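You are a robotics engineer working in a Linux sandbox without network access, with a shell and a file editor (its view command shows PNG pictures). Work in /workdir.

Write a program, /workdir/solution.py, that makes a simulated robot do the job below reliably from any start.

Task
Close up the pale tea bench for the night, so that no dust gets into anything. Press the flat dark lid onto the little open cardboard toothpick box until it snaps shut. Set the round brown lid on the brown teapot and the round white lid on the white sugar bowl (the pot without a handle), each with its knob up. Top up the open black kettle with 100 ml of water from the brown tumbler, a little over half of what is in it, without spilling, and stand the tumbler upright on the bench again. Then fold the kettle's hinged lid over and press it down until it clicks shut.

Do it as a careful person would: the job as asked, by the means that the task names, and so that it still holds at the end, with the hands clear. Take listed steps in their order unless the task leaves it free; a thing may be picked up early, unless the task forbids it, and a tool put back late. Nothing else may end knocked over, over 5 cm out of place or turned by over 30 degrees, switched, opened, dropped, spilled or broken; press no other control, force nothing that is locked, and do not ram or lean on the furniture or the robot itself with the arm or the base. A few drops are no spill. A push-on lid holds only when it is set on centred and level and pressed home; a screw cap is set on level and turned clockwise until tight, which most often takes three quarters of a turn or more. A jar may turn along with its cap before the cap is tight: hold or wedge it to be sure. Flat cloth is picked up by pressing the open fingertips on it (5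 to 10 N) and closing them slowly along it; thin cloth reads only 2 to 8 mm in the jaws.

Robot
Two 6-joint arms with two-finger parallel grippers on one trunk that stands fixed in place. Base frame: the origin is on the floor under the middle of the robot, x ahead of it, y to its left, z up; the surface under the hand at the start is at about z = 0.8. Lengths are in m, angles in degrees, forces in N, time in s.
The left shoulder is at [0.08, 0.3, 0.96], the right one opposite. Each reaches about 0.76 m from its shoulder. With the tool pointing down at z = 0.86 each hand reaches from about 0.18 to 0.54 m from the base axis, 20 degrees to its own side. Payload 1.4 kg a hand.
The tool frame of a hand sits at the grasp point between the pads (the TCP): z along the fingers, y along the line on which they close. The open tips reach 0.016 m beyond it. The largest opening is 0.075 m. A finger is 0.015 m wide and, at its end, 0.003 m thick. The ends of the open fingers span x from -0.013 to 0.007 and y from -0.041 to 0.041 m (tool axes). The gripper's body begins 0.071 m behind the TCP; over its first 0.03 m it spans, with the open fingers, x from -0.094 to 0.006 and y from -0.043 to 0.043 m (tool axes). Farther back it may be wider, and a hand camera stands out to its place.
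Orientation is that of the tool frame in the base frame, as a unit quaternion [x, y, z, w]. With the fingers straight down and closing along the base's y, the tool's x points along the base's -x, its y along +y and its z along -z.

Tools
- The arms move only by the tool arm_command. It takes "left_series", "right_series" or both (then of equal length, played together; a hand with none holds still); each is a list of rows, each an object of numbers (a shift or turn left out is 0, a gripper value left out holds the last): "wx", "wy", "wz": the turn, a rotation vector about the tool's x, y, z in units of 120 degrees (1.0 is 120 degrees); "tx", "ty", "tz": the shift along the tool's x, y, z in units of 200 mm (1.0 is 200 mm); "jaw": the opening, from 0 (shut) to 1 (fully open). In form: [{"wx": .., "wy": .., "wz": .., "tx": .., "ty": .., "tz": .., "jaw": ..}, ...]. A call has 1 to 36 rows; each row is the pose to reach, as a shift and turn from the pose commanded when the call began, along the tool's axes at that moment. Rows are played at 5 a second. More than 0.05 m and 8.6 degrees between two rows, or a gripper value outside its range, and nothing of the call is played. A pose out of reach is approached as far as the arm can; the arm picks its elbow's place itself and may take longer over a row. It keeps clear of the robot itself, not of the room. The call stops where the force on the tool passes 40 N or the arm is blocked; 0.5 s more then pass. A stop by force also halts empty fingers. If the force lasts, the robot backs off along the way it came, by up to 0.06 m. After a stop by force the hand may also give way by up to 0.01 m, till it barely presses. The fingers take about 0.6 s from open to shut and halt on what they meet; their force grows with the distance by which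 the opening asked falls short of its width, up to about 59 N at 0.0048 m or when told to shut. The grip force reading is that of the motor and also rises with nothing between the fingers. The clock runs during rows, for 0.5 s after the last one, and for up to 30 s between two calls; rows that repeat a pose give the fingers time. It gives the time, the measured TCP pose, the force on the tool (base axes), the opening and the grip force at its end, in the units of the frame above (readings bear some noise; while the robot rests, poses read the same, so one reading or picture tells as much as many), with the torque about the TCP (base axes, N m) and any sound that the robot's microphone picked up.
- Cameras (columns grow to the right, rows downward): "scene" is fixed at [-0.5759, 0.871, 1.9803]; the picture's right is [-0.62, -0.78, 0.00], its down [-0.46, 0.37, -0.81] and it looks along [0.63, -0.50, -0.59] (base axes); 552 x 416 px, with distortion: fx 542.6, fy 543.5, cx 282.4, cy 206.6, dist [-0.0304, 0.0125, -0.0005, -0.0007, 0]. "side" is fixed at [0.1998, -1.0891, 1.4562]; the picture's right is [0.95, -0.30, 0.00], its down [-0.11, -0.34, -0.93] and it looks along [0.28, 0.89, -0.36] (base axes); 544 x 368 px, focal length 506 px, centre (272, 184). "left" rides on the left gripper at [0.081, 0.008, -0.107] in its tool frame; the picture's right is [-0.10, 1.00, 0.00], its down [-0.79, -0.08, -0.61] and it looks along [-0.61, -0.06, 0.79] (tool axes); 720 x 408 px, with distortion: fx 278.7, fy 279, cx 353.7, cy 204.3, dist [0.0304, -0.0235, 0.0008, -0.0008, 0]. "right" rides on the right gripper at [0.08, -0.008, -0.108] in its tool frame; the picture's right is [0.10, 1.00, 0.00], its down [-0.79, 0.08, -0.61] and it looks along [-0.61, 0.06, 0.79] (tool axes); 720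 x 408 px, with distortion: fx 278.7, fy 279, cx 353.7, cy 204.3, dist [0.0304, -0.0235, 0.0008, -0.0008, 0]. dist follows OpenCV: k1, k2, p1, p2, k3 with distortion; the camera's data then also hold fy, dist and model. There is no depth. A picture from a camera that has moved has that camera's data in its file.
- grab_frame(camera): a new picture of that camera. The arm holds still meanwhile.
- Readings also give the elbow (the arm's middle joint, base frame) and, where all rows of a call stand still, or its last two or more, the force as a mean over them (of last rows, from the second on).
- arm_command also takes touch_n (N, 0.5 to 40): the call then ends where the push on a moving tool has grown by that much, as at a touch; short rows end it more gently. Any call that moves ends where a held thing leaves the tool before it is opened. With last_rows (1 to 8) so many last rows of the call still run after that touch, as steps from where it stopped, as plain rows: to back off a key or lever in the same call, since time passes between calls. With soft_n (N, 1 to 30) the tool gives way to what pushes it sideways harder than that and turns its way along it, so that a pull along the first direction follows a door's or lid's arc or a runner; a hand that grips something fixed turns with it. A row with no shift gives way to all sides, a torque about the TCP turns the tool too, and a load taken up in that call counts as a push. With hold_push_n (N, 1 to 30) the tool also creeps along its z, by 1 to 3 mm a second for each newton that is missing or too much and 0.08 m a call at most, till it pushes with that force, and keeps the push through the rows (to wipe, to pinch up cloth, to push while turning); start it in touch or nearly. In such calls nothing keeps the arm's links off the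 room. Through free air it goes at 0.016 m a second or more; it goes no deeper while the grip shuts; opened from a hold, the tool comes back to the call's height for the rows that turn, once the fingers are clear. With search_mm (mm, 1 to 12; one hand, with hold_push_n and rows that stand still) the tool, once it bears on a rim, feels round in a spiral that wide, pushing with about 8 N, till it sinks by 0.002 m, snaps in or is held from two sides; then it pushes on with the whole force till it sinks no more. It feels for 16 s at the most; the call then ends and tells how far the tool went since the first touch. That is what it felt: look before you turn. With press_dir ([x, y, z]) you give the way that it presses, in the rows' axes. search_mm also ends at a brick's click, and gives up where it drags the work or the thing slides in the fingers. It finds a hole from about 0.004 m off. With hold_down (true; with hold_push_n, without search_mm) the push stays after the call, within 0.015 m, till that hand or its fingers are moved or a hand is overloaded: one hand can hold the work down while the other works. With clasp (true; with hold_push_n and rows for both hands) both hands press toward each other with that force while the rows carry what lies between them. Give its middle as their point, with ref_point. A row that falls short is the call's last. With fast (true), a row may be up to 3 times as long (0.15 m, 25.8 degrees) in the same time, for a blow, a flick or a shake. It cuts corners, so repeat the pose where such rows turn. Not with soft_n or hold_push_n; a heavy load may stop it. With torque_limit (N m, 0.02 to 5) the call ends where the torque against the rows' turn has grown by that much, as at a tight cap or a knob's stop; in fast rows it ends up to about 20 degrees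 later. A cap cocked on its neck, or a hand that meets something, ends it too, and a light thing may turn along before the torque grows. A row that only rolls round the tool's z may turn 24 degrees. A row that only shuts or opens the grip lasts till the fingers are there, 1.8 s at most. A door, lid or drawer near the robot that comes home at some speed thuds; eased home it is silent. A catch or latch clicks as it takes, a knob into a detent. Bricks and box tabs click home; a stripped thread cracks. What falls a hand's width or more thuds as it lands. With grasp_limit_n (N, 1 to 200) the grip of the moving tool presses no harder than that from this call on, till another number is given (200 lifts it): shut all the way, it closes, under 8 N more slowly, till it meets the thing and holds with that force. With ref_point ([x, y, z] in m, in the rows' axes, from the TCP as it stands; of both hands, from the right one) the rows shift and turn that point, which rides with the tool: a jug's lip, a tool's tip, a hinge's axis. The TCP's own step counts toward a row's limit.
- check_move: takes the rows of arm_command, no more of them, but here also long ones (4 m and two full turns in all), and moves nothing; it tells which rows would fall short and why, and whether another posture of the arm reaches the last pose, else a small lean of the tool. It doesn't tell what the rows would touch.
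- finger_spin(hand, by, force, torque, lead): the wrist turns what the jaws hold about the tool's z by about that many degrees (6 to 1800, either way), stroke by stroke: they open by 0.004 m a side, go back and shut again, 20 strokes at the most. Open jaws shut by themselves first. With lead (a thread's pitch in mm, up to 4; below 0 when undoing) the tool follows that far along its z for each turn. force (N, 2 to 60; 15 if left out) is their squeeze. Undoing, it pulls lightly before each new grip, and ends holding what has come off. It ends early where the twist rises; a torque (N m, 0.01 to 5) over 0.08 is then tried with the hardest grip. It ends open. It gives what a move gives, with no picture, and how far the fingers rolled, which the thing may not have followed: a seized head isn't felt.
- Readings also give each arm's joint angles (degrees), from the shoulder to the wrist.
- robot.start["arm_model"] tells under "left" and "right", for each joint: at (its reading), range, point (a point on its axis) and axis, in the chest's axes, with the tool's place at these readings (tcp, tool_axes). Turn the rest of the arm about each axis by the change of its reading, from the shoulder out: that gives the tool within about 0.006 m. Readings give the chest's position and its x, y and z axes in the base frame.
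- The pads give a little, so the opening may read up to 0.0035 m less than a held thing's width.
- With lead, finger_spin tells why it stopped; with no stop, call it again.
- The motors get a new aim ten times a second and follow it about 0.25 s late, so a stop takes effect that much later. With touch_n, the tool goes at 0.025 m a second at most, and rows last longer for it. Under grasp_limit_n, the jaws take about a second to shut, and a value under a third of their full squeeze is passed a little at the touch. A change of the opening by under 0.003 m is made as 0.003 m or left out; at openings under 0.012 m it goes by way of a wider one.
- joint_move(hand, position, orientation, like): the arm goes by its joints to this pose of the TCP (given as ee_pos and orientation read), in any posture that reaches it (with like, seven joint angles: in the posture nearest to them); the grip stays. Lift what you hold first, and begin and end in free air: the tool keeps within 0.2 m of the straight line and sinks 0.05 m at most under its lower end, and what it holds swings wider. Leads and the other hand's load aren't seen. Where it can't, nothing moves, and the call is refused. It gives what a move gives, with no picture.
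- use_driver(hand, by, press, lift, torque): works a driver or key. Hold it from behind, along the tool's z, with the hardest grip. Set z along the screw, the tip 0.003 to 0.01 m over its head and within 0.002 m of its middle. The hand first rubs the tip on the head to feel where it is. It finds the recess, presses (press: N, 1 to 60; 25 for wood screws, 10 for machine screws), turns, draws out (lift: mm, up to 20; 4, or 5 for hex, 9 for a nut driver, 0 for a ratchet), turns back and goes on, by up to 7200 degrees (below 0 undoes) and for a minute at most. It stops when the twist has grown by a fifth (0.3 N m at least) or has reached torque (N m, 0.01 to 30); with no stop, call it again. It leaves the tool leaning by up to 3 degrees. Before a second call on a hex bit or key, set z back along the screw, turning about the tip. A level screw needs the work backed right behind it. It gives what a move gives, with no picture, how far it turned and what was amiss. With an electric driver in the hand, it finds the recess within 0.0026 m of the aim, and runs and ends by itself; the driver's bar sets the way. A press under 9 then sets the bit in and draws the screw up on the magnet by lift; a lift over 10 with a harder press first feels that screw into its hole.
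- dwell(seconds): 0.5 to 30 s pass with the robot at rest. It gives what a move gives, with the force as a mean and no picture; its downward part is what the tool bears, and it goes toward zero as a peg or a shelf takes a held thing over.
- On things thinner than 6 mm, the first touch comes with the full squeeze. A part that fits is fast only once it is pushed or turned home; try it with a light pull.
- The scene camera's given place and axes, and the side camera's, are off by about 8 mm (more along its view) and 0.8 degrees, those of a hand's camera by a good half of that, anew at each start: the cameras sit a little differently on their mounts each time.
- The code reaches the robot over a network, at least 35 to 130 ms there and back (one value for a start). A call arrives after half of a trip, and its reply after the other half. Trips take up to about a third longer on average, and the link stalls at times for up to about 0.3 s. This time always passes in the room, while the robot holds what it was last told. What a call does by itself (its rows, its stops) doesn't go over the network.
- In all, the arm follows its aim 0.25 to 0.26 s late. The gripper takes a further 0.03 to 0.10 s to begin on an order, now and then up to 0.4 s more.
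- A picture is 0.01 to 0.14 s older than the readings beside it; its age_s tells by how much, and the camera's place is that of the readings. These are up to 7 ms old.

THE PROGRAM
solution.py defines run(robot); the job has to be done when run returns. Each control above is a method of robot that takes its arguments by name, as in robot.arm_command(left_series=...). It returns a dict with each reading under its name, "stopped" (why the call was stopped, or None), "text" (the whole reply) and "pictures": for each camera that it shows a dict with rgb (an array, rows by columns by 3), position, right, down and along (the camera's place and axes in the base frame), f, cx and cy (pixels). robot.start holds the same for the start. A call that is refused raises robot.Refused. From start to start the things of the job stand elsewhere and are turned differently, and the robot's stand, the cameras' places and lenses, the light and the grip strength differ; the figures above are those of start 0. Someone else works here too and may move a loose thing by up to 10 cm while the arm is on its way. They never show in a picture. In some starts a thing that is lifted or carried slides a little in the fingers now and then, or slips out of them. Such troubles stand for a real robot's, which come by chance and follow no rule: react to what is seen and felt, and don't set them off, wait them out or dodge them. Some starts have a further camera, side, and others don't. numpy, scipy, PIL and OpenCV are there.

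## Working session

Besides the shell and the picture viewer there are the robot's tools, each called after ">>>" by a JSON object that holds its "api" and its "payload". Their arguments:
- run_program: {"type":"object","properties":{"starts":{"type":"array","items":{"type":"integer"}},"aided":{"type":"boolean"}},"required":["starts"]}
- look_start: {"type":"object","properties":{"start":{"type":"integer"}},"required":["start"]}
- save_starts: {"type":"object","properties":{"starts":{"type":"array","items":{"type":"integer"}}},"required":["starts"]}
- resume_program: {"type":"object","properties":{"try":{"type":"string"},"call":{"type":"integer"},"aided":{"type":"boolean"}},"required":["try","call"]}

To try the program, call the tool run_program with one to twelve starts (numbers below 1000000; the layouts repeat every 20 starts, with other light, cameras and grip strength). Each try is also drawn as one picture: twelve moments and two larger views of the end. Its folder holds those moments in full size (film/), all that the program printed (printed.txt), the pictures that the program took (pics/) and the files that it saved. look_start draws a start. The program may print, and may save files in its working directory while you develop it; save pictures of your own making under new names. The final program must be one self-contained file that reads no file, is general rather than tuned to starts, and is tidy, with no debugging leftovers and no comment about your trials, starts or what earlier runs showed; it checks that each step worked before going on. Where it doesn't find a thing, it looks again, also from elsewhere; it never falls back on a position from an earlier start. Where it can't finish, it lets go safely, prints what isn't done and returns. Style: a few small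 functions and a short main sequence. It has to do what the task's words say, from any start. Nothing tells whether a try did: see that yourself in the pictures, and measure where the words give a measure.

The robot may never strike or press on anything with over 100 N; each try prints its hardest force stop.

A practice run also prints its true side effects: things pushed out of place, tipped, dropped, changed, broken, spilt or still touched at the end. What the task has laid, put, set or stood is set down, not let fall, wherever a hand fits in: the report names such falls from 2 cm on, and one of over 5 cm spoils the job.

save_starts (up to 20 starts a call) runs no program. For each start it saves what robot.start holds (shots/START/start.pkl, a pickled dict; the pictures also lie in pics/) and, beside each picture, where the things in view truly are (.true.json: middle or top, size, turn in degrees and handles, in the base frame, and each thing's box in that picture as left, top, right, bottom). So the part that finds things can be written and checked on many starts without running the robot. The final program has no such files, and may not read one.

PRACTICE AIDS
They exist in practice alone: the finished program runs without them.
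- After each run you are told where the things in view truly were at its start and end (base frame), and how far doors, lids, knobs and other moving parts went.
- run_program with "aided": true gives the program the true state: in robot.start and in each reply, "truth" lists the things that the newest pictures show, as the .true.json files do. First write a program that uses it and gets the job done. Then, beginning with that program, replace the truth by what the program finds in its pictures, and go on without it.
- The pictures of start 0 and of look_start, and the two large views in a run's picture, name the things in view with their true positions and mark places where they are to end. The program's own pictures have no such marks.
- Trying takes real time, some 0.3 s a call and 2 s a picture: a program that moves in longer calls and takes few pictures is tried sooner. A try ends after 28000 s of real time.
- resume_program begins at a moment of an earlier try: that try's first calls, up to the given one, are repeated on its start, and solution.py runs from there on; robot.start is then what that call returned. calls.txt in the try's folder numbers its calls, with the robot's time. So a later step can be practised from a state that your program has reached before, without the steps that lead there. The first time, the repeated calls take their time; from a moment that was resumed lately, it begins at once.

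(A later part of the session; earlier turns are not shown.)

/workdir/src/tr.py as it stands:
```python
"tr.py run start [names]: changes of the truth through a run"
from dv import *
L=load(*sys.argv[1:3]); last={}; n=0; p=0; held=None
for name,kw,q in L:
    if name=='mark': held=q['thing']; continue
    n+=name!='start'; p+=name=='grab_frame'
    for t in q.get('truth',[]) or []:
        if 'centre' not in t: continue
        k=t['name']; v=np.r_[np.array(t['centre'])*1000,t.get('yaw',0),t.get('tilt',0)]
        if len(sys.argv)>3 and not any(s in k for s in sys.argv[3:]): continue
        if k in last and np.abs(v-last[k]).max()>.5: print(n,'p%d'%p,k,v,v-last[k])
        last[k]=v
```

>>> {"api": "run_program", "payload": {"starts": [12,17,18,19,0,2], "aided": true}}

```text
start 12: the program ran to its end; ended at 382 s after 230 calls; force stops 0; side effects: none; picture: runs/036_start12/film.png
truly, at the start (base frame, m): empty toothpick box middle [0.287, 0.19, 0.81], turned -155.0 degrees; teapot lid middle [0.32, -0.063, 0.816], turned 103.0 degrees; brown teapot middle [0.465, -0.219, 0.847], turned -7.0 degrees; sugar bowl lid middle [0.345, 0.086, 0.818], turned -155.0 degrees; sugar bowl middle [0.48, 0.03, 0.832], turned 90.0 degrees; smoked tumbler middle [0.48, 0.38, 0.865], turned 90.0 degrees; kettle middle [0.54, 0.187, 0.914], turned -90.0 degrees; tea bench top [0.48, -0.05, 0.8], turned 90.0 degrees; kettle lid middle [0.541, 0.165, 1.072], turned to 82.0 degrees (shut 0.0, open 82.0); toothpick box lid middle [0.33, 0.28, 0.804], turned 90.0 degrees; blue teacup middle [0.4, -0.45, 0.836], turned -140.0 degrees; white guest towel middle [0.374, 0.44, 0.812], its own corners [[0.428, 0.378, 0.803], [0.431, 0.383, 0.809], [0.453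, 0.397, 0.807], [0.429, 0.376, 0.819]], 29% lying open; kettle switch middle [0.443, 0.163, 0.838], turned to 0.0 degrees (shut 0.0, open 14.0); tea tray middle [0.44, -0.54, 0.825], turned 90.0 degrees; kettle base middle [0.54, 0.218, 0.811], turned -90.0 degrees; teaspoon middle [0.51, -0.55, 0.816], turned 95.0 degrees
truly, at the end (base frame, m): empty toothpick box middle [0.291, 0.199, 0.81], turned -155.0 degrees; teapot lid middle [0.469, -0.219, 0.903], turned 73.0 degrees; brown teapot middle [0.465, -0.219, 0.847], turned -7.0 degrees; sugar bowl lid middle [0.479, 0.03, 0.876], turned -170.0 degrees; sugar bowl middle [0.48, 0.03, 0.832], turned 90.0 degrees; smoked tumbler middle [0.484, 0.379, 0.865], turned 91.0 degrees; kettle middle [0.539, 0.187, 0.914], turned -90.0 degrees; tea bench top [0.48, -0.05, 0.8], turned 90.0 degrees; kettle lid middle [0.54, 0.215, 1.015], turned to -0.0 degrees (shut 0.0, open 82.0); toothpick box lid middle [0.291, 0.199, 0.817], turned -155.0 degrees; white guest towel middle [0.374, 0.44, 0.812], its own corners [[0.428, 0.378, 0.803], [0.431, 0.383, 0.809], [0.453, 0.397, 0.807], [0.429, 0.376, 0.819]], 29% lying open; blue teacup middle [0.4, -0.45, 0.836], turned -140.0 degrees; kettle switch middle [0.443, 0.163, 0.838], turned to 0.0 degrees (shut 0.0, open 14.0); kettle base middle [0.54, 0.218, 0.811], turned -90.0 degrees; tea tray middle [0.44, -0.54, 0.825], turned 90.0 degrees; teaspoon middle [0.51, -0.55, 0.816], turned 95.0 degrees
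truly, parts that move: kettle lid turns from 0 (shut) to 82 (open) degrees: 82 at the start, -0 to 82 on the way, -0 at the end; kettle switch turns from 0 (shut) to 14 (open) degrees: 0 at the start, 0 to 0 on the way, 0 at the end; towel warmer switch turns from -7 (shut) to 7 (open) degrees: -7 at the start, -7 to -7 on the way, -7 at the end; dial turns from 0 (shut) to 355 (open) degrees: 0 at the start, 0 to 0 on the way, 0 at the end; teapot cupboard left door turns from 0 (shut) to 95 (open) degrees: 0 at the start, 0 to 0 on the way, 0 at the end
Poured 97 ml into the kettle.
The tea bench is closed up.

start 17: the program ran to its end; ended at 475 s after 260 calls; force stops 0; side effects: none; picture: runs/036_start17/film.png
truly, at the start (base frame, m): empty toothpick box middle [0.44, 0.13, 0.81], turned 91.0 degrees; teapot lid middle [0.455, -0.242, 0.816], turned 64.0 degrees; brown teapot middle [0.635, -0.225, 0.847], turned -157.0 degrees; sugar bowl lid middle [0.446, -0.023, 0.818], turned -161.0 degrees; sugar bowl middle [0.63, -0.02, 0.832], turned 90.0 degrees; smoked tumbler middle [0.63, 0.33, 0.865], turned 90.0 degrees; kettle middle [0.69, 0.137, 0.914], turned -90.0 degrees; tea bench top [0.63, -0.1, 0.8], turned 90.0 degrees; kettle lid middle [0.691, 0.115, 1.072], turned to 82.0 degrees (shut 0.0, open 82.0); toothpick box lid middle [0.48, 0.23, 0.804], turned 90.0 degrees; white guest towel middle [0.524, 0.39, 0.812], its own corners [[0.578, 0.328, 0.803], [0.581, 0.333, 0.809], [0.603, 0.347, 0.807], [0.579, 0.326, 0.819]], 29% lying open; blue teacup middle [0.55, -0.5, 0.836], turned -140.0 degrees; kettle switch middle [0.593, 0.113, 0.838], turned to 0.0 degrees (shut 0.0, open 14.0); kettle base middle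 [0.69, 0.168, 0.811], turned -90.0 degrees; tea tray middle [0.59, -0.59, 0.825], turned 90.0 degrees; towel warmer switch middle [0.638, 0.59, 0.834], turned to -7.0 degrees (shut -7.0, open 7.0)
truly, at the end (base frame, m): empty toothpick box middle [0.446, 0.137, 0.81], turned 91.0 degrees; teapot lid middle [0.634, -0.226, 0.903], turned 34.0 degrees; brown teapot middle [0.635, -0.225, 0.847], turned -157.0 degrees; sugar bowl lid middle [0.631, -0.02, 0.876], turned -164.0 degrees; sugar bowl middle [0.63, -0.02, 0.832], turned 90.0 degrees; smoked tumbler middle [0.638, 0.332, 0.865], turned 85.0 degrees; kettle middle [0.69, 0.136, 0.914], turned -90.0 degrees; tea bench top [0.63, -0.1, 0.8], turned 90.0 degrees; kettle lid middle [0.691, 0.164, 1.015], turned to -0.0 degrees (shut 0.0, open 82.0); toothpick box lid middle [0.446, 0.137, 0.817], turned 91.0 degrees; white guest towel middle [0.524, 0.39, 0.812], its own corners [[0.578, 0.328, 0.803], [0.581, 0.333, 0.809], [0.603, 0.347, 0.807], [0.579, 0.326, 0.819]], 29% lying open; blue teacup middle [0.55, -0.5, 0.836], turned -140.0 degrees; kettle switch middle [0.594, 0.112, 0.838], turned to 0.0 degrees (shut 0.0, open 14.0)
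truly, parts that move: kettle lid turns from 0 (shut) to 82 (open) degrees: 82 at the start, -0 to 82 on the way, -0 at the end; kettle switch turns from 0 (shut) to 14 (open) degrees: 0 at the start, 0 to 0 on the way, 0 at the end; towel warmer switch turns from -7 (shut) to 7 (open) degrees: -7 at the start, -7 to -7 on the way, -7 at the end; teapot cupboard left door turns from 0 (shut) to 95 (open) degrees: 0 at the start, 0 to 0 on the way, 0 at the end; dial turns from 0 (shut) to 355 (open) degrees: 0 at the start, 0 to 0 on the way, 0 at the end; teapot cupboard right door turns from 0 (shut) to 95 (open) degrees: 0 at the start, 0 to 0 on the way, 0 at the end
Trouble: the sugar lid isn't where it was
Poured 99 ml into the kettle.
The tea bench is closed up.

start 18: the program ran to its end; ended at 400 s after 244 calls; force stops 0; side effects: none; picture: runs/036_start18/film.png
truly, at the start (base frame, m): empty toothpick box middle [0.492, 0.262, 0.81], turned -83.0 degrees; teapot lid middle [0.4, -0.164, 0.816], turned 79.0 degrees; brown teapot middle [0.636, -0.178, 0.847], turned 49.0 degrees; sugar bowl lid middle [0.491, 0.138, 0.818], turned 83.0 degrees; sugar bowl middle [0.568, 0.0, 0.832], turned -92.0 degrees; smoked tumbler middle [0.58, 0.38, 0.865], turned 90.0 degrees; kettle middle [0.64, 0.187, 0.914], turned -90.0 degrees; tea bench top [0.58, -0.05, 0.8], turned 90.0 degrees; kettle lid middle [0.641, 0.165, 1.072], turned to 82.0 degrees (shut 0.0, open 82.0); toothpick box lid middle [0.43, 0.28, 0.804], turned 90.0 degrees; white guest towel middle [0.474, 0.44, 0.812], its own corners [[0.528, 0.378, 0.803], [0.531, 0.383, 0.809], [0.553, 0.397, 0.807], [0.529, 0.376, 0.819]], 29% lying open; blue teacup middle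 [0.5, -0.45, 0.836], turned -140.0 degrees; kettle switch middle [0.543, 0.163, 0.838], turned to 0.0 degrees (shut 0.0, open 14.0); kettle base middle [0.64, 0.218, 0.811], turned -90.0 degrees; tea tray middle [0.54, -0.54, 0.825], turned 90.0 degrees; teaspoon middle [0.61, -0.55, 0.816], turned 95.0 degrees
truly, at the end (base frame, m): empty toothpick box middle [0.496, 0.27, 0.81], turned -83.0 degrees; teapot lid middle [0.639, -0.175, 0.903], turned 123.0 degrees; brown teapot middle [0.636, -0.178, 0.847], turned 48.0 degrees; sugar bowl lid middle [0.569, 0.001, 0.876], turned 68.0 degrees; sugar bowl middle [0.568, 0.0, 0.832], turned -92.0 degrees; smoked tumbler middle [0.583, 0.38, 0.865], turned 89.0 degrees; kettle middle [0.64, 0.187, 0.914], turned -90.0 degrees; tea bench top [0.58, -0.05, 0.8], turned 90.0 degrees; kettle lid middle [0.641, 0.215, 1.015], turned to -0.0 degrees (shut 0.0, open 82.0); toothpick box lid middle [0.496, 0.27, 0.817], turned 97.0 degrees; white guest towel middle [0.474, 0.44, 0.812], its own corners [[0.528, 0.378, 0.803], [0.531, 0.383, 0.809], [0.553, 0.397, 0.807], [0.529, 0.376, 0.819]], 29% lying open; blue teacup middle [0.5, -0.45, 0.836], turned -140.0 degrees; kettle switch middle [0.543, 0.163, 0.838], turned to 0.0 degrees (shut 0.0, open 14.0); tea tray middle [0.54, -0.54, 0.825], turned 90.0 degrees; kettle base middle [0.64, 0.218, 0.811], turned -90.0 degrees; white teacup middle [0.49, -0.64, 0.836], turned -120.0 degrees
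truly, parts that move: kettle lid turns from 0 (shut) to 82 (open) degrees: 82 at the start, -0 to 82 on the way, -0 at the end; kettle switch turns from 0 (shut) to 14 (open) degrees: 0 at the start, 0 to 0 on the way, 0 at the end; towel warmer switch turns from -7 (shut) to 7 (open) degrees: -7 at the start, -7 to -7 on the way, -7 at the end; teapot cupboard left door turns from 0 (shut) to 95 (open) degrees: 0 at the start, 0 to 0 on the way, 0 at the end; teapot cupboard right door turns from 0 (shut) to 95 (open) degrees: 0 at the start, 0 to 0 on the way, 0 at the end; dial turns from 0 (shut) to 355 (open) degrees: 0 at the start, 0 to 0 on the way, 0 at the end; towel warmer door turns from 0 (shut) to 110 (open) degrees: 0 at the start, 0 to 0 on the way, 0 at the end
Poured 99 ml into the kettle.
The tea bench is closed up.

start 19: the program ran to its end; ended at 420 s after 245 calls; force stops 0; side effects: none; picture: runs/036_start19/film.png
truly, at the start (base frame, m): empty toothpick box middle [0.457, 0.183, 0.81], turned 48.0 degrees; teapot lid middle [0.404, -0.069, 0.816], turned -18.0 degrees; brown teapot middle [0.548, -0.228, 0.847], turned -173.0 degrees; sugar bowl lid middle [0.466, 0.042, 0.818], turned -179.0 degrees; sugar bowl middle [0.58, 0.03, 0.832], turned 90.0 degrees; smoked tumbler middle [0.58, 0.38, 0.865], turned 90.0 degrees; kettle middle [0.64, 0.187, 0.914], turned -90.0 degrees; tea bench top [0.58, -0.05, 0.8], turned 90.0 degrees; kettle lid middle [0.641, 0.165, 1.072], turned to 82.0 degrees (shut 0.0, open 82.0); toothpick box lid middle [0.43, 0.28, 0.804], turned 90.0 degrees; white guest towel middle [0.474, 0.44, 0.812], its own corners [[0.528, 0.378, 0.803], [0.531, 0.383, 0.809], [0.553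, 0.397, 0.807], [0.529, 0.376, 0.819]], 29% lying open; blue teacup middle [0.5, -0.45, 0.836], turned -140.0 degrees; kettle switch middle [0.543, 0.163, 0.838], turned to 0.0 degrees (shut 0.0, open 14.0); kettle base middle [0.64, 0.218, 0.811], turned -90.0 degrees; tea tray middle [0.54, -0.54, 0.825], turned 90.0 degrees; teaspoon middle [0.61, -0.55, 0.816], turned 95.0 degrees
truly, at the end (base frame, m): empty toothpick box middle [0.457, 0.174, 0.81], turned 48.0 degrees; teapot lid middle [0.547, -0.228, 0.903], turned 32.0 degrees; brown teapot middle [0.548, -0.228, 0.847], turned -173.0 degrees; sugar bowl lid middle [0.579, 0.03, 0.876], turned -179.0 degrees; sugar bowl middle [0.58, 0.03, 0.832], turned 90.0 degrees; smoked tumbler middle [0.585, 0.38, 0.865], turned 90.0 degrees; kettle middle [0.64, 0.187, 0.914], turned -90.0 degrees; tea bench top [0.58, -0.05, 0.8], turned 90.0 degrees; kettle lid middle [0.64, 0.215, 1.015], turned to -0.0 degrees (shut 0.0, open 82.0); toothpick box lid middle [0.457, 0.174, 0.817], turned 48.0 degrees; white guest towel middle [0.474, 0.44, 0.812], its own corners [[0.528, 0.378, 0.803], [0.531, 0.383, 0.809], [0.553, 0.397, 0.807], [0.529, 0.376, 0.819]], 29% lying open; blue teacup middle [0.5, -0.45, 0.836], turned -140.0 degrees; kettle switch middle [0.543, 0.163, 0.838], turned to 0.0 degrees (shut 0.0, open 14.0); tea tray middle [0.54, -0.54, 0.825], turned 90.0 degrees
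truly, parts that move: kettle lid turns from 0 (shut) to 82 (open) degrees: 82 at the start, -0 to 82 on the way, -0 at the end; kettle switch turns from 0 (shut) to 14 (open) degrees: 0 at the start, 0 to 0 on the way, 0 at the end; towel warmer switch turns from -7 (shut) to 7 (open) degrees: -7 at the start, -7 to -7 on the way, -7 at the end; teapot cupboard left door turns from 0 (shut) to 95 (open) degrees: 0 at the start, 0 to 0 on the way, 0 at the end; dial turns from 0 (shut) to 355 (open) degrees: 0 at the start, 0 to 0 on the way, 0 at the end
Trouble: the teapot lid isn't where it was
Poured 93 ml into the kettle.
The tea bench is closed up.

start 0: the program ran to its end; ended at 512 s after 310 calls; force stops 0; side effects: none; picture: runs/036_start0/film.png
truly, at the start (base frame, m): empty toothpick box middle [0.433, 0.215, 0.81], turned -91.0 degrees; teapot lid middle [0.351, -0.04, 0.816], turned -91.0 degrees; brown teapot middle [0.592, -0.22, 0.847], turned -1.0 degrees; sugar bowl lid middle [0.344, 0.075, 0.818], turned -73.0 degrees; sugar bowl middle [0.651, -0.088, 0.832], turned 97.0 degrees; smoked tumbler middle [0.53, 0.33, 0.865], turned 90.0 degrees; kettle middle [0.59, 0.137, 0.914], turned -90.0 degrees; tea bench top [0.53, -0.1, 0.8], turned 90.0 degrees; kettle lid middle [0.591, 0.115, 1.072], turned to 82.0 degrees (shut 0.0, open 82.0); toothpick box lid middle [0.38, 0.23, 0.804], turned 90.0 degrees; white guest towel middle [0.424, 0.39, 0.812], its own corners [[0.478, 0.328, 0.803], [0.481, 0.333, 0.809], [0.503, 0.347, 0.807], [0.479, 0.326, 0.819]], 29% lying open; blue teacup middle [0.45, -0.5, 0.836], turned -140.0 degrees; kettle switch middle [0.493, 0.113, 0.838], turned to 0.0 degrees (shut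 0.0, open 14.0); kettle base middle [0.59, 0.168, 0.811], turned -90.0 degrees; tea tray middle [0.49, -0.59, 0.825], turned 90.0 degrees; towel warmer switch middle [0.538, 0.59, 0.834], turned to -7.0 degrees (shut -7.0, open 7.0)
truly, at the end (base frame, m): empty toothpick box middle [0.428, 0.208, 0.81], turned -91.0 degrees; teapot lid middle [0.597, -0.22, 0.903], turned -76.0 degrees; brown teapot middle [0.592, -0.22, 0.847], turned -1.0 degrees; sugar bowl lid middle [0.652, -0.089, 0.876], turned -104.0 degrees; sugar bowl middle [0.651, -0.088, 0.832], turned 97.0 degrees; smoked tumbler middle [0.534, 0.329, 0.865], turned 93.0 degrees; kettle middle [0.589, 0.136, 0.914], turned -90.0 degrees; tea bench top [0.53, -0.1, 0.8], turned 90.0 degrees; kettle lid middle [0.59, 0.164, 1.015], turned to -0.0 degrees (shut 0.0, open 82.0); toothpick box lid middle [0.428, 0.208, 0.817], turned 89.0 degrees; white guest towel middle [0.424, 0.39, 0.812], its own corners [[0.478, 0.328, 0.803], [0.481, 0.333, 0.809], [0.503, 0.347, 0.807], [0.479, 0.326, 0.819]], 29% lying open; blue teacup middle [0.45, -0.5, 0.836], turned -140.0 degrees; kettle switch middle [0.493, 0.112, 0.838], turned to 0.0 degrees (shut 0.0, open 14.0); kettle base middle [0.59, 0.168, 0.811], turned -90.0 degrees; tea tray middle [0.49, -0.59, 0.825], turned 90.0 degrees; towel warmer switch middle [0.538, 0.59, 0.834], turned to -7.0 degrees (shut -7.0, open 7.0)
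truly, parts that move: kettle lid turns from 0 (shut) to 82 (open) degrees: 82 at the start, -0 to 82 on the way, -0 at the end; kettle switch turns from 0 (shut) to 14 (open) degrees: 0 at the start, 0 to 0 on the way, 0 at the end; towel warmer switch turns from -7 (shut) to 7 (open) degrees: -7 at the start, -7 to -7 on the way, -7 at the end; teapot cupboard left door turns from 0 (shut) to 95 (open) degrees: 0 at the start, 0 to 0 on the way, 0 at the end; dial turns from 0 (shut) to 355 (open) degrees: 0 at the start, 0 to 0 on the way, 0 at the end
Trouble: the teapot lid isn't where it was
Poured 104 ml into the kettle.
The tea bench is closed up.

start 2: the program ran to its end; ended at 418 s after 268 calls; force stops 0; side effects: none; picture: runs/036_start2/film.png
truly, at the start (base frame, m): empty toothpick box middle [0.408, 0.073, 0.81], turned 57.0 degrees; teapot lid middle [0.414, -0.223, 0.816], turned -40.0 degrees; brown teapot middle [0.562, -0.295, 0.847], turned 108.0 degrees; sugar bowl lid middle [0.408, -0.049, 0.818], turned 41.0 degrees; sugar bowl middle [0.702, -0.103, 0.832], turned 149.0 degrees; smoked tumbler middle [0.58, 0.28, 0.865], turned 90.0 degrees; kettle middle [0.64, 0.087, 0.914], turned -90.0 degrees; tea bench top [0.58, -0.15, 0.8], turned 90.0 degrees; kettle lid middle [0.641, 0.065, 1.072], turned to 82.0 degrees (shut 0.0, open 82.0); white guest towel middle [0.474, 0.34, 0.812], its own corners [[0.528, 0.278, 0.803], [0.531, 0.283, 0.809], [0.553, 0.297, 0.807], [0.529, 0.276, 0.819]], 29% lying open; toothpick box lid middle [0.43, 0.18, 0.804], turned 90.0 degrees; blue teacup middle [0.5, -0.55, 0.836], turned -140.0 degrees; kettle switch middle [0.543, 0.063, 0.838], turned to 0.0 degrees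 (shut 0.0, open 14.0); towel warmer switch middle [0.588, 0.54, 0.834], turned to -7.0 degrees (shut -7.0, open 7.0); kettle base middle [0.64, 0.118, 0.811], turned -90.0 degrees; tea tray middle [0.54, -0.64, 0.825], turned 90.0 degrees
truly, at the end (base frame, m): empty toothpick box middle [0.408, 0.082, 0.81], turned 57.0 degrees; teapot lid middle [0.561, -0.293, 0.903], turned -25.0 degrees; brown teapot middle [0.562, -0.295, 0.847], turned 108.0 degrees; sugar bowl lid middle [0.702, -0.104, 0.876], turned -20.0 degrees; sugar bowl middle [0.702, -0.104, 0.832], turned 147.0 degrees; smoked tumbler middle [0.583, 0.28, 0.865], turned 90.0 degrees; kettle middle [0.64, 0.086, 0.914], turned -90.0 degrees; tea bench top [0.58, -0.15, 0.8], turned 90.0 degrees; kettle lid middle [0.641, 0.114, 1.015], turned to -0.0 degrees (shut 0.0, open 82.0); white guest towel middle [0.474, 0.34, 0.812], its own corners [[0.528, 0.278, 0.803], [0.531, 0.283, 0.809], [0.553, 0.297, 0.807], [0.529, 0.276, 0.819]], 29% lying open; toothpick box lid middle [0.408, 0.082, 0.817], turned 57.0 degrees; blue teacup middle [0.5, -0.55, 0.836], turned -140.0 degrees; kettle switch middle [0.544, 0.062, 0.838], turned to 0.0 degrees (shut 0.0, open 14.0)
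truly, parts that move: kettle lid turns from 0 (shut) to 82 (open) degrees: 82 at the start, -0 to 82 on the way, -0 at the end; kettle switch turns from 0 (shut) to 14 (open) degrees: 0 at the start, 0 to 0 on the way, 0 at the end; towel warmer switch turns from -7 (shut) to 7 (open) degrees: -7 at the start, -7 to -7 on the way, -7 at the end; teapot cupboard left door turns from 0 (shut) to 95 (open) degrees: 0 at the start, 0 to 0 on the way, 0 at the end; dial turns from 0 (shut) to 355 (open) degrees: 0 at the start, 0 to 0 on the way, 0 at the end; towel warmer door turns from 0 (shut) to 110 (open) degrees: 0 at the start, 0 to 0 on the way, 0 at the end
Poured 99 ml into the kettle.
The tea bench is closed up.
```

```bash
cd /workdir; for s in 12 17 18 19 0 2; do echo == $s; grep -v "survey$\|let_go\|True \[.\{9,14\}\]$\|check_rim \[0. 0. 0.\]\|check_hold True" runs/036_start$s/notes.txt | cut -c1-110; done; cd src; export OMP_NUM_THREADS=1; for s in 17 19 0; do python3 tr.py 36 $s "teapot lid" "sugar bowl lid" | head -2; done
```

```text
== 12
43 t70 p10 close_on left box lid w37.0 lean15 [-0.6  0.3 -1.4 -0.   0.1  0.1]
60 t96 p13 hook_on 2.4 [ 1.6 -1.6  0. ]
63 t100 p13 press True heard: snap
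76 t130 p15 close_on right teapot lid w14.9 lean15 [-0.7 -1.3 -0.7 -0.1  0.1 -0.1]
95 t154 p18 lower -1.7 [ 0.8  0.2 -1.7 -0.2 -0.2  0.1] [2.9 0.9 7.6]
110 t186 p21 close_on right sugar lid w18.9 lean30 [ 0.4  1.6  1.2  0.5 -0.1  0. ]
128 t205 p24 lower -1.6 [ 0.8  1.2 -1.5  0.4 -0.3 -0.1] [-0.4  0.6  3.5]
146 t232 p29 measure_water 181.2
160 t254 p31 close_on left tumbler w64.3 lean70 [-0.9 -0.6 -1.1 -0.3 -0.   0.2]
184 t298 p36 pour 50 73.8
198 t313 p37 lower -2.2 [ 3.7 -0.3 -2.1 -0.  -1.  -0. ] [-0.9 -0.9  4.6]
215 t335 p42 measure_water 83.9
223 t360 p43 close_on left kettle w23.1 lean73 [ 0.5 -1.  -0.2  0.1  0.1 -0.2]
226 t374 p43 press True heard: snapheard: click
== 17
42 t68 p10 close_on left box lid w36.9 lean15 [-1.7  0.3 -1.7  0.1  0.2  0.3]
59 t92 p13 hook_on 2.4 [-4.1  0.9  0. ]
62 t96 p13 press True heard: snap
80 t133 p15 close_on right teapot lid w14.7 lean40 [-1.2 -1.1 -0.2 -0.2  0.2 -0.2]
99 t154 p18 lower 1.1 [ 1.3  0.4  1.1  0.1 -0.4 -0. ] [-2.5 -0.3  3.2]
110 t183 p20 confirm sugar lid False [446.2 -24. ]
138 t241 p26 close_on right sugar lid w18.6 lean46 [-0.2 -0.5 -2.   0.  -0.1 -0.1]
158 t260 p30 lower -0.2 [ 2.2  0.9 -0.2  0.2 -0.6  0. ] [3.9 1.8 4.2]
176 t309 p34 measure_water 179.9
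185 t324 p36 close_on left tumbler w65.7 lean70 [ 2.8  0.1  3.3 -0.1 -0.3 -0.2]
208 t363 p41 pour 65 74.0
225 t379 p43 lower -2.5 [ 3.7 -0.5 -2.5 -0.1 -0.7 -0. ] [-3.3 -0.4  4. ]
242 t424 p47 measure_water 80.8
253 t451 p48 close_on left kettle w23.1 lean89 [-0.5  1.   1.  -0.  -0.5 -0. ]
256 t465 p48 press True heard: snapheard: click
== 18
43 t68 p10 close_on left box lid w61.7 lean28 [-1.1 -0.2 -0.8 -0.4  0.4 -0.1]
52 t77 p13 check_hold False [0. 0. 0. 0. 0. 0.]
57 t82 p15 inspect
64 t89 p18 check_hold False [0. 0. 0. 0. 0. 0.]
72 t103 p18 hook_on 1.6 [-4.7 -0.1  0.1]
75 t107 p18 press True heard: snap
89 t139 p20 close_on right teapot lid w14.6 lean40 [ 1.4 -0.1  0.1 -0.  -0.3 -0.1]
107 t160 p23 lower 0.1 [ 2.7  0.8  0.1  0.2 -0.8  0.1] [5.1 1.9 5. ]
126 t201 p26 close_on left sugar lid w18.8 lean40 [ 0.1  0.7 -1.2 -0.1  0.1  0.3]
145 t222 p29 lower -2.1 [ 2.6 -0.8 -2.1 -0.2 -0.8  0. ] [-2.5  1.7  1.7]
163 t252 p34 measure_water 180.7
175 t272 p36 close_on left tumbler w65.4 lean70 [ 0.  -0.  -1.4 -0.1  0.3  0.1]
198 t310 p41 pour 50 73.9
212 t325 p42 lower -0.3 [ 4.   0.7 -0.2  0.2 -1.  -0.2] [1.1 1.2 2.4]
227 t348 p46 measure_water 81.8
237 t376 p47 close_on left kettle w23.0 lean87 [ 0.7  0.9 -0.8  0.   0.2 -0.2]
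240 t390 p47 press True heard: snapheard: click
== 19
43 t65 p10 close_on left box lid w61.7 lean15 [-0.2  1.1  1.3  0.1 -0.3 -0.1]
60 t89 p13 hook_on 2.2 [-3.4  0.7 -0.2]
63 t93 p13 press True heard: snap
71 t118 p14 confirm teapot lid False [ 457.8 -142.2]
90 t161 p18 close_on right teapot lid w14.8 lean40 [ 2.  -1.7  0.6 -0.3 -0.4 -0. ]
111 t184 p21 lower -0.8 [ 3.4 -0.2 -0.7 -0.  -0.9 -0.1] [-0.6  0.3  6.1]
129 t222 p24 close_on left sugar lid w18.9 lean41 [ 2.8 -1.5  1.7 -0.4 -0.5 -0.1]
148 t241 p28 lower -0.9 [ 0.8 -0.5 -0.9  0.1 -0.2 -0.2] [ 1.3 -0.7  3.4]
166 t270 p33 measure_water 182.6
176 t288 p35 close_on left tumbler w64.3 lean70 [ 0.4  0.7 -0.7 -0.2  0.   0.3]
200 t333 p40 pour 50 73.7
214 t348 p41 lower -0.9 [ 4.8  0.4 -0.8  0.1 -1.1 -0. ] [ 0.1 -0.3  1.7]
229 t370 p45 measure_water 89.4
238 t396 p46 close_on left kettle w23.0 lean87 [ 0.6 -0.1 -1.   0.2  0.2  0.4]
241 t410 p46 press True heard: snapheard: click
== 0
45 t71 p11 close_on left box lid w61.8 lean28 [ 1.9 -0.2 -1.   0.1 -0.   0. ]
56 t81 p15 check_hold False [0. 0. 0. 0. 0. 0.]
61 t87 p17 inspect
68 t94 p20 check_hold False [0. 0. 0. 0. 0. 0.]
76 t109 p20 hook_on 2.5 [ 3.4  0.5 -1. ]
79 t112 p20 press True heard: snap
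87 t137 p21 confirm teapot lid False [368.3 -94.8]
106 t181 p25 close_on right teapot lid w14.9 lean30 [-0.7  0.2 -0.9  0.1  0.2 -0. ]
125 t202 p28 lower -2.0 [ 2.3  0.4 -1.9  0.1 -0.8  0.1] [3.1 1.2 4.6]
146 t242 p32 close_on right sugar lid w18.6 lean40 [ 0.7  0.1 -0.4  0.1 -0.2  0. ]
170 t270 p35 lower 6.2 [ 6.   1.6  6.4  0.4 -1.3 -0.2] [5.2 2.1 3.5]
193 t292 p38 lower 4.8 [-0.2 -0.6  4.8 -0.1 -0.1 -0.1] [-9.  -2.9 -0.8]
212 t311 p41 lower -1.4 [ 2.   2.  -1.3  0.6 -0.7  0.2] [6.1 1.7 2.8]
229 t351 p45 measure_water 179.7
238 t367 p47 close_on left tumbler w65.6 lean70 [-0.3 -0.6  1.3 -0.1  0.1 -0.2]
263 t412 p53 pour 50 74.1
278 t428 p54 lower -0.6 [ 4.5  0.1 -0.4 -0.  -1.2  0.1] [ 1.3 -1.5  3.3]
294 t462 p58 measure_water 75.7
303 t488 p59 close_on left kettle w23.2 lean88 [-0.4  0.6 -1.1  0.2  0.3  0.4]
306 t502 p59 press True heard: snapheard: click
== 2
45 t68 p10 close_on left box lid w61.7 lean15 [-0.1  1.6 -1.5  0.1 -0.3  0.3]
62 t92 p13 hook_on 1.9 [ 3.4 -1.7 -0.3]
65 t96 p13 press True heard: snap
81 t129 p15 close_on right teapot lid w14.8 lean30 [ 1.1 -0.7 -0.8  0.1 -0.4 -0.4]
100 t151 p18 lower -0.6 [ 0.5  0.9 -0.6 -0.  -0.4  0.4] [-3.9  0.6  1.6]
119 t190 p21 close_on right sugar lid w19.0 lean51 [ 0.3 -0.2  0.1  0.1  0.1 -0.2]
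143 t215 p24 lower 6.5 [-4.6  1.   6.4  0.   1.2  0.2] [-14.5  -4.8  -1.9]
168 t238 p28 lower 1.2 [ 2.2  1.1  1.2  0.1 -0.4  0. ] [7.9 4.7 4.1]
186 t267 p33 measure_water 181.9
198 t286 p35 close_on left tumbler w65.9 lean70 [ 1.4  0.6  0.3 -0.2 -0.4 -0.2]
221 t328 p40 pour 50 73.8
235 t343 p41 lower -0.5 [ 3.9  0.5 -0.4 -0.1 -1.   0.3] [-3.2  0.4  3.1]
250 t366 p45 measure_water 83.3
261 t394 p46 close_on left kettle w23.0 lean89 [-0.6  1.8  0.7 -0.5 -0.1  0.4]
264 t408 p46 press True heard: snapheard: click
81 p15 teapot lid [ 456. -241.  817.   64.    0.] [1. 1. 1. 0. 0.]
82 p15 teapot lid [ 455. -241.  845.   64.    0.] [-1.  0. 28.  0.  0.]
69 p13 teapot lid [ 456. -139.  816.  -13.    0.] [ 52. -70.   0.   5.   0.]
70 p14 teapot lid [ 460. -145.  816.  -14.    0.] [ 4. -6.  0. -1.  0.]
85 p20 teapot lid [367. -95. 816. -91.   0.] [ 16. -55.   0.   0.   0.]
107 p25 teapot lid [368. -95. 816. -91.   0.] [1. 0. 0. 0. 0.]
```

```bash
cd /workdir; ls src; wc -l src/*.py solution.py; ls runs | tail -20
```

```text
J.pkl
K.pkl
Q.pkl
S.pkl
V.pkl
_restore.py
a_geo.py
b_view.py
c_scene.py
d_arm.py
dv.py
e_job.py
e_pour.py
ed.py
lib.py
mk.sh
mkx.py
mv.py
rel.py
t0.py
t1.py
t10.py
t11.py
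t12.py
t13.py
t14.py
t15.py
t16.py
t17.py
t18.py
t19.py
t2.py
t20.py
t21.py
t22.py
t23.py
t24.py
t25.py
t26.py
t27.py
t28.py
t29.py
t3.py
t30.py
t31.py
t32.py
t33.py
t34.py
t35.py
t36.py
t37.py
t38.py
t39.py
t4.py
t40.py
t41.py
t42.py
t43.py
t44.py
t45.py
t46.py
t47.py
t48.py
t49.py
t5.py
t50.py
t51.py
t6.py
t7.py
t8.py
t9.py
tap.py
tr.py
x1.py
x10.py
x11.py
x2.py
x3.py
x4.py
x5.py
x6.py
x7.py
x8.py
x9.py
    37 src/_restore.py
   155 src/a_geo.py
   165 src/b_view.py
   181 src/c_scene.py
   249 src/d_arm.py
    53 src/dv.py
   322 src/e_job.py
   238 src/e_pour.py
     7 src/ed.py
  1310 src/lib.py
    40 src/mkx.py
    30 src/mv.py
     8 src/rel.py
    13 src/t0.py
     8 src/t1.py
     7 src/t10.py
     8 src/t11.py
    13 src/t12.py
    16 src/t13.py
    12 src/t14.py
    14 src/t15.py
    26 src/t16.py
    22 src/t17.py
    16 src/t18.py
     9 src/t19.py
    22 src/t2.py
     9 src/t20.py
    23 src/t21.py
    17 src/t22.py
    23 src/t23.py
    43 src/t24.py
    18 src/t25.py
    14 src/t26.py
    14 src/t27.py
    22 src/t28.py
    27 src/t29.py
    19 src/t3.py
    50 src/t30.py
    16 src/t31.py
     6 src/t32.py
    12 src/t33.py
    20 src/t34.py
    16 src/t35.py
    22 src/t36.py
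    20 src/t37.py
    17 src/t38.py
    12 src/t39.py
    28 src/t4.py
    14 src/t40.py
    16 src/t41.py
    14 src/t42.py
    10 src/t43.py
    20 src/t44.py
     8 src/t45.py
    25 src/t46.py
    20 src/t47.py
    17 src/t48.py
    19 src/t49.py
    27 src/t5.py
    19 src/t50.py
    16 src/t51.py
    17 src/t6.py
    17 src/t7.py
    12 src/t8.py
    16 src/t9.py
    52 src/tap.py
    12 src/tr.py
    11 src/x1.py
    18 src/x10.py
    19 src/x11.py
    23 src/x2.py
    30 src/x3.py
    30 src/x4.py
    40 src/x5.py
    17 src/x6.py
    31 src/x7.py
    21 src/x8.py
    20 src/x9.py
  1362 solution.py
  5402 total
031_start8
031_start9
032_start11
032_start12
032_start13
032_start15
032_start16
032_start8
033_start11
034_start11
035_start11
035_start12
035_start16
035_start17
036_start0
036_start12
036_start17
036_start18
036_start19
036_start2
```

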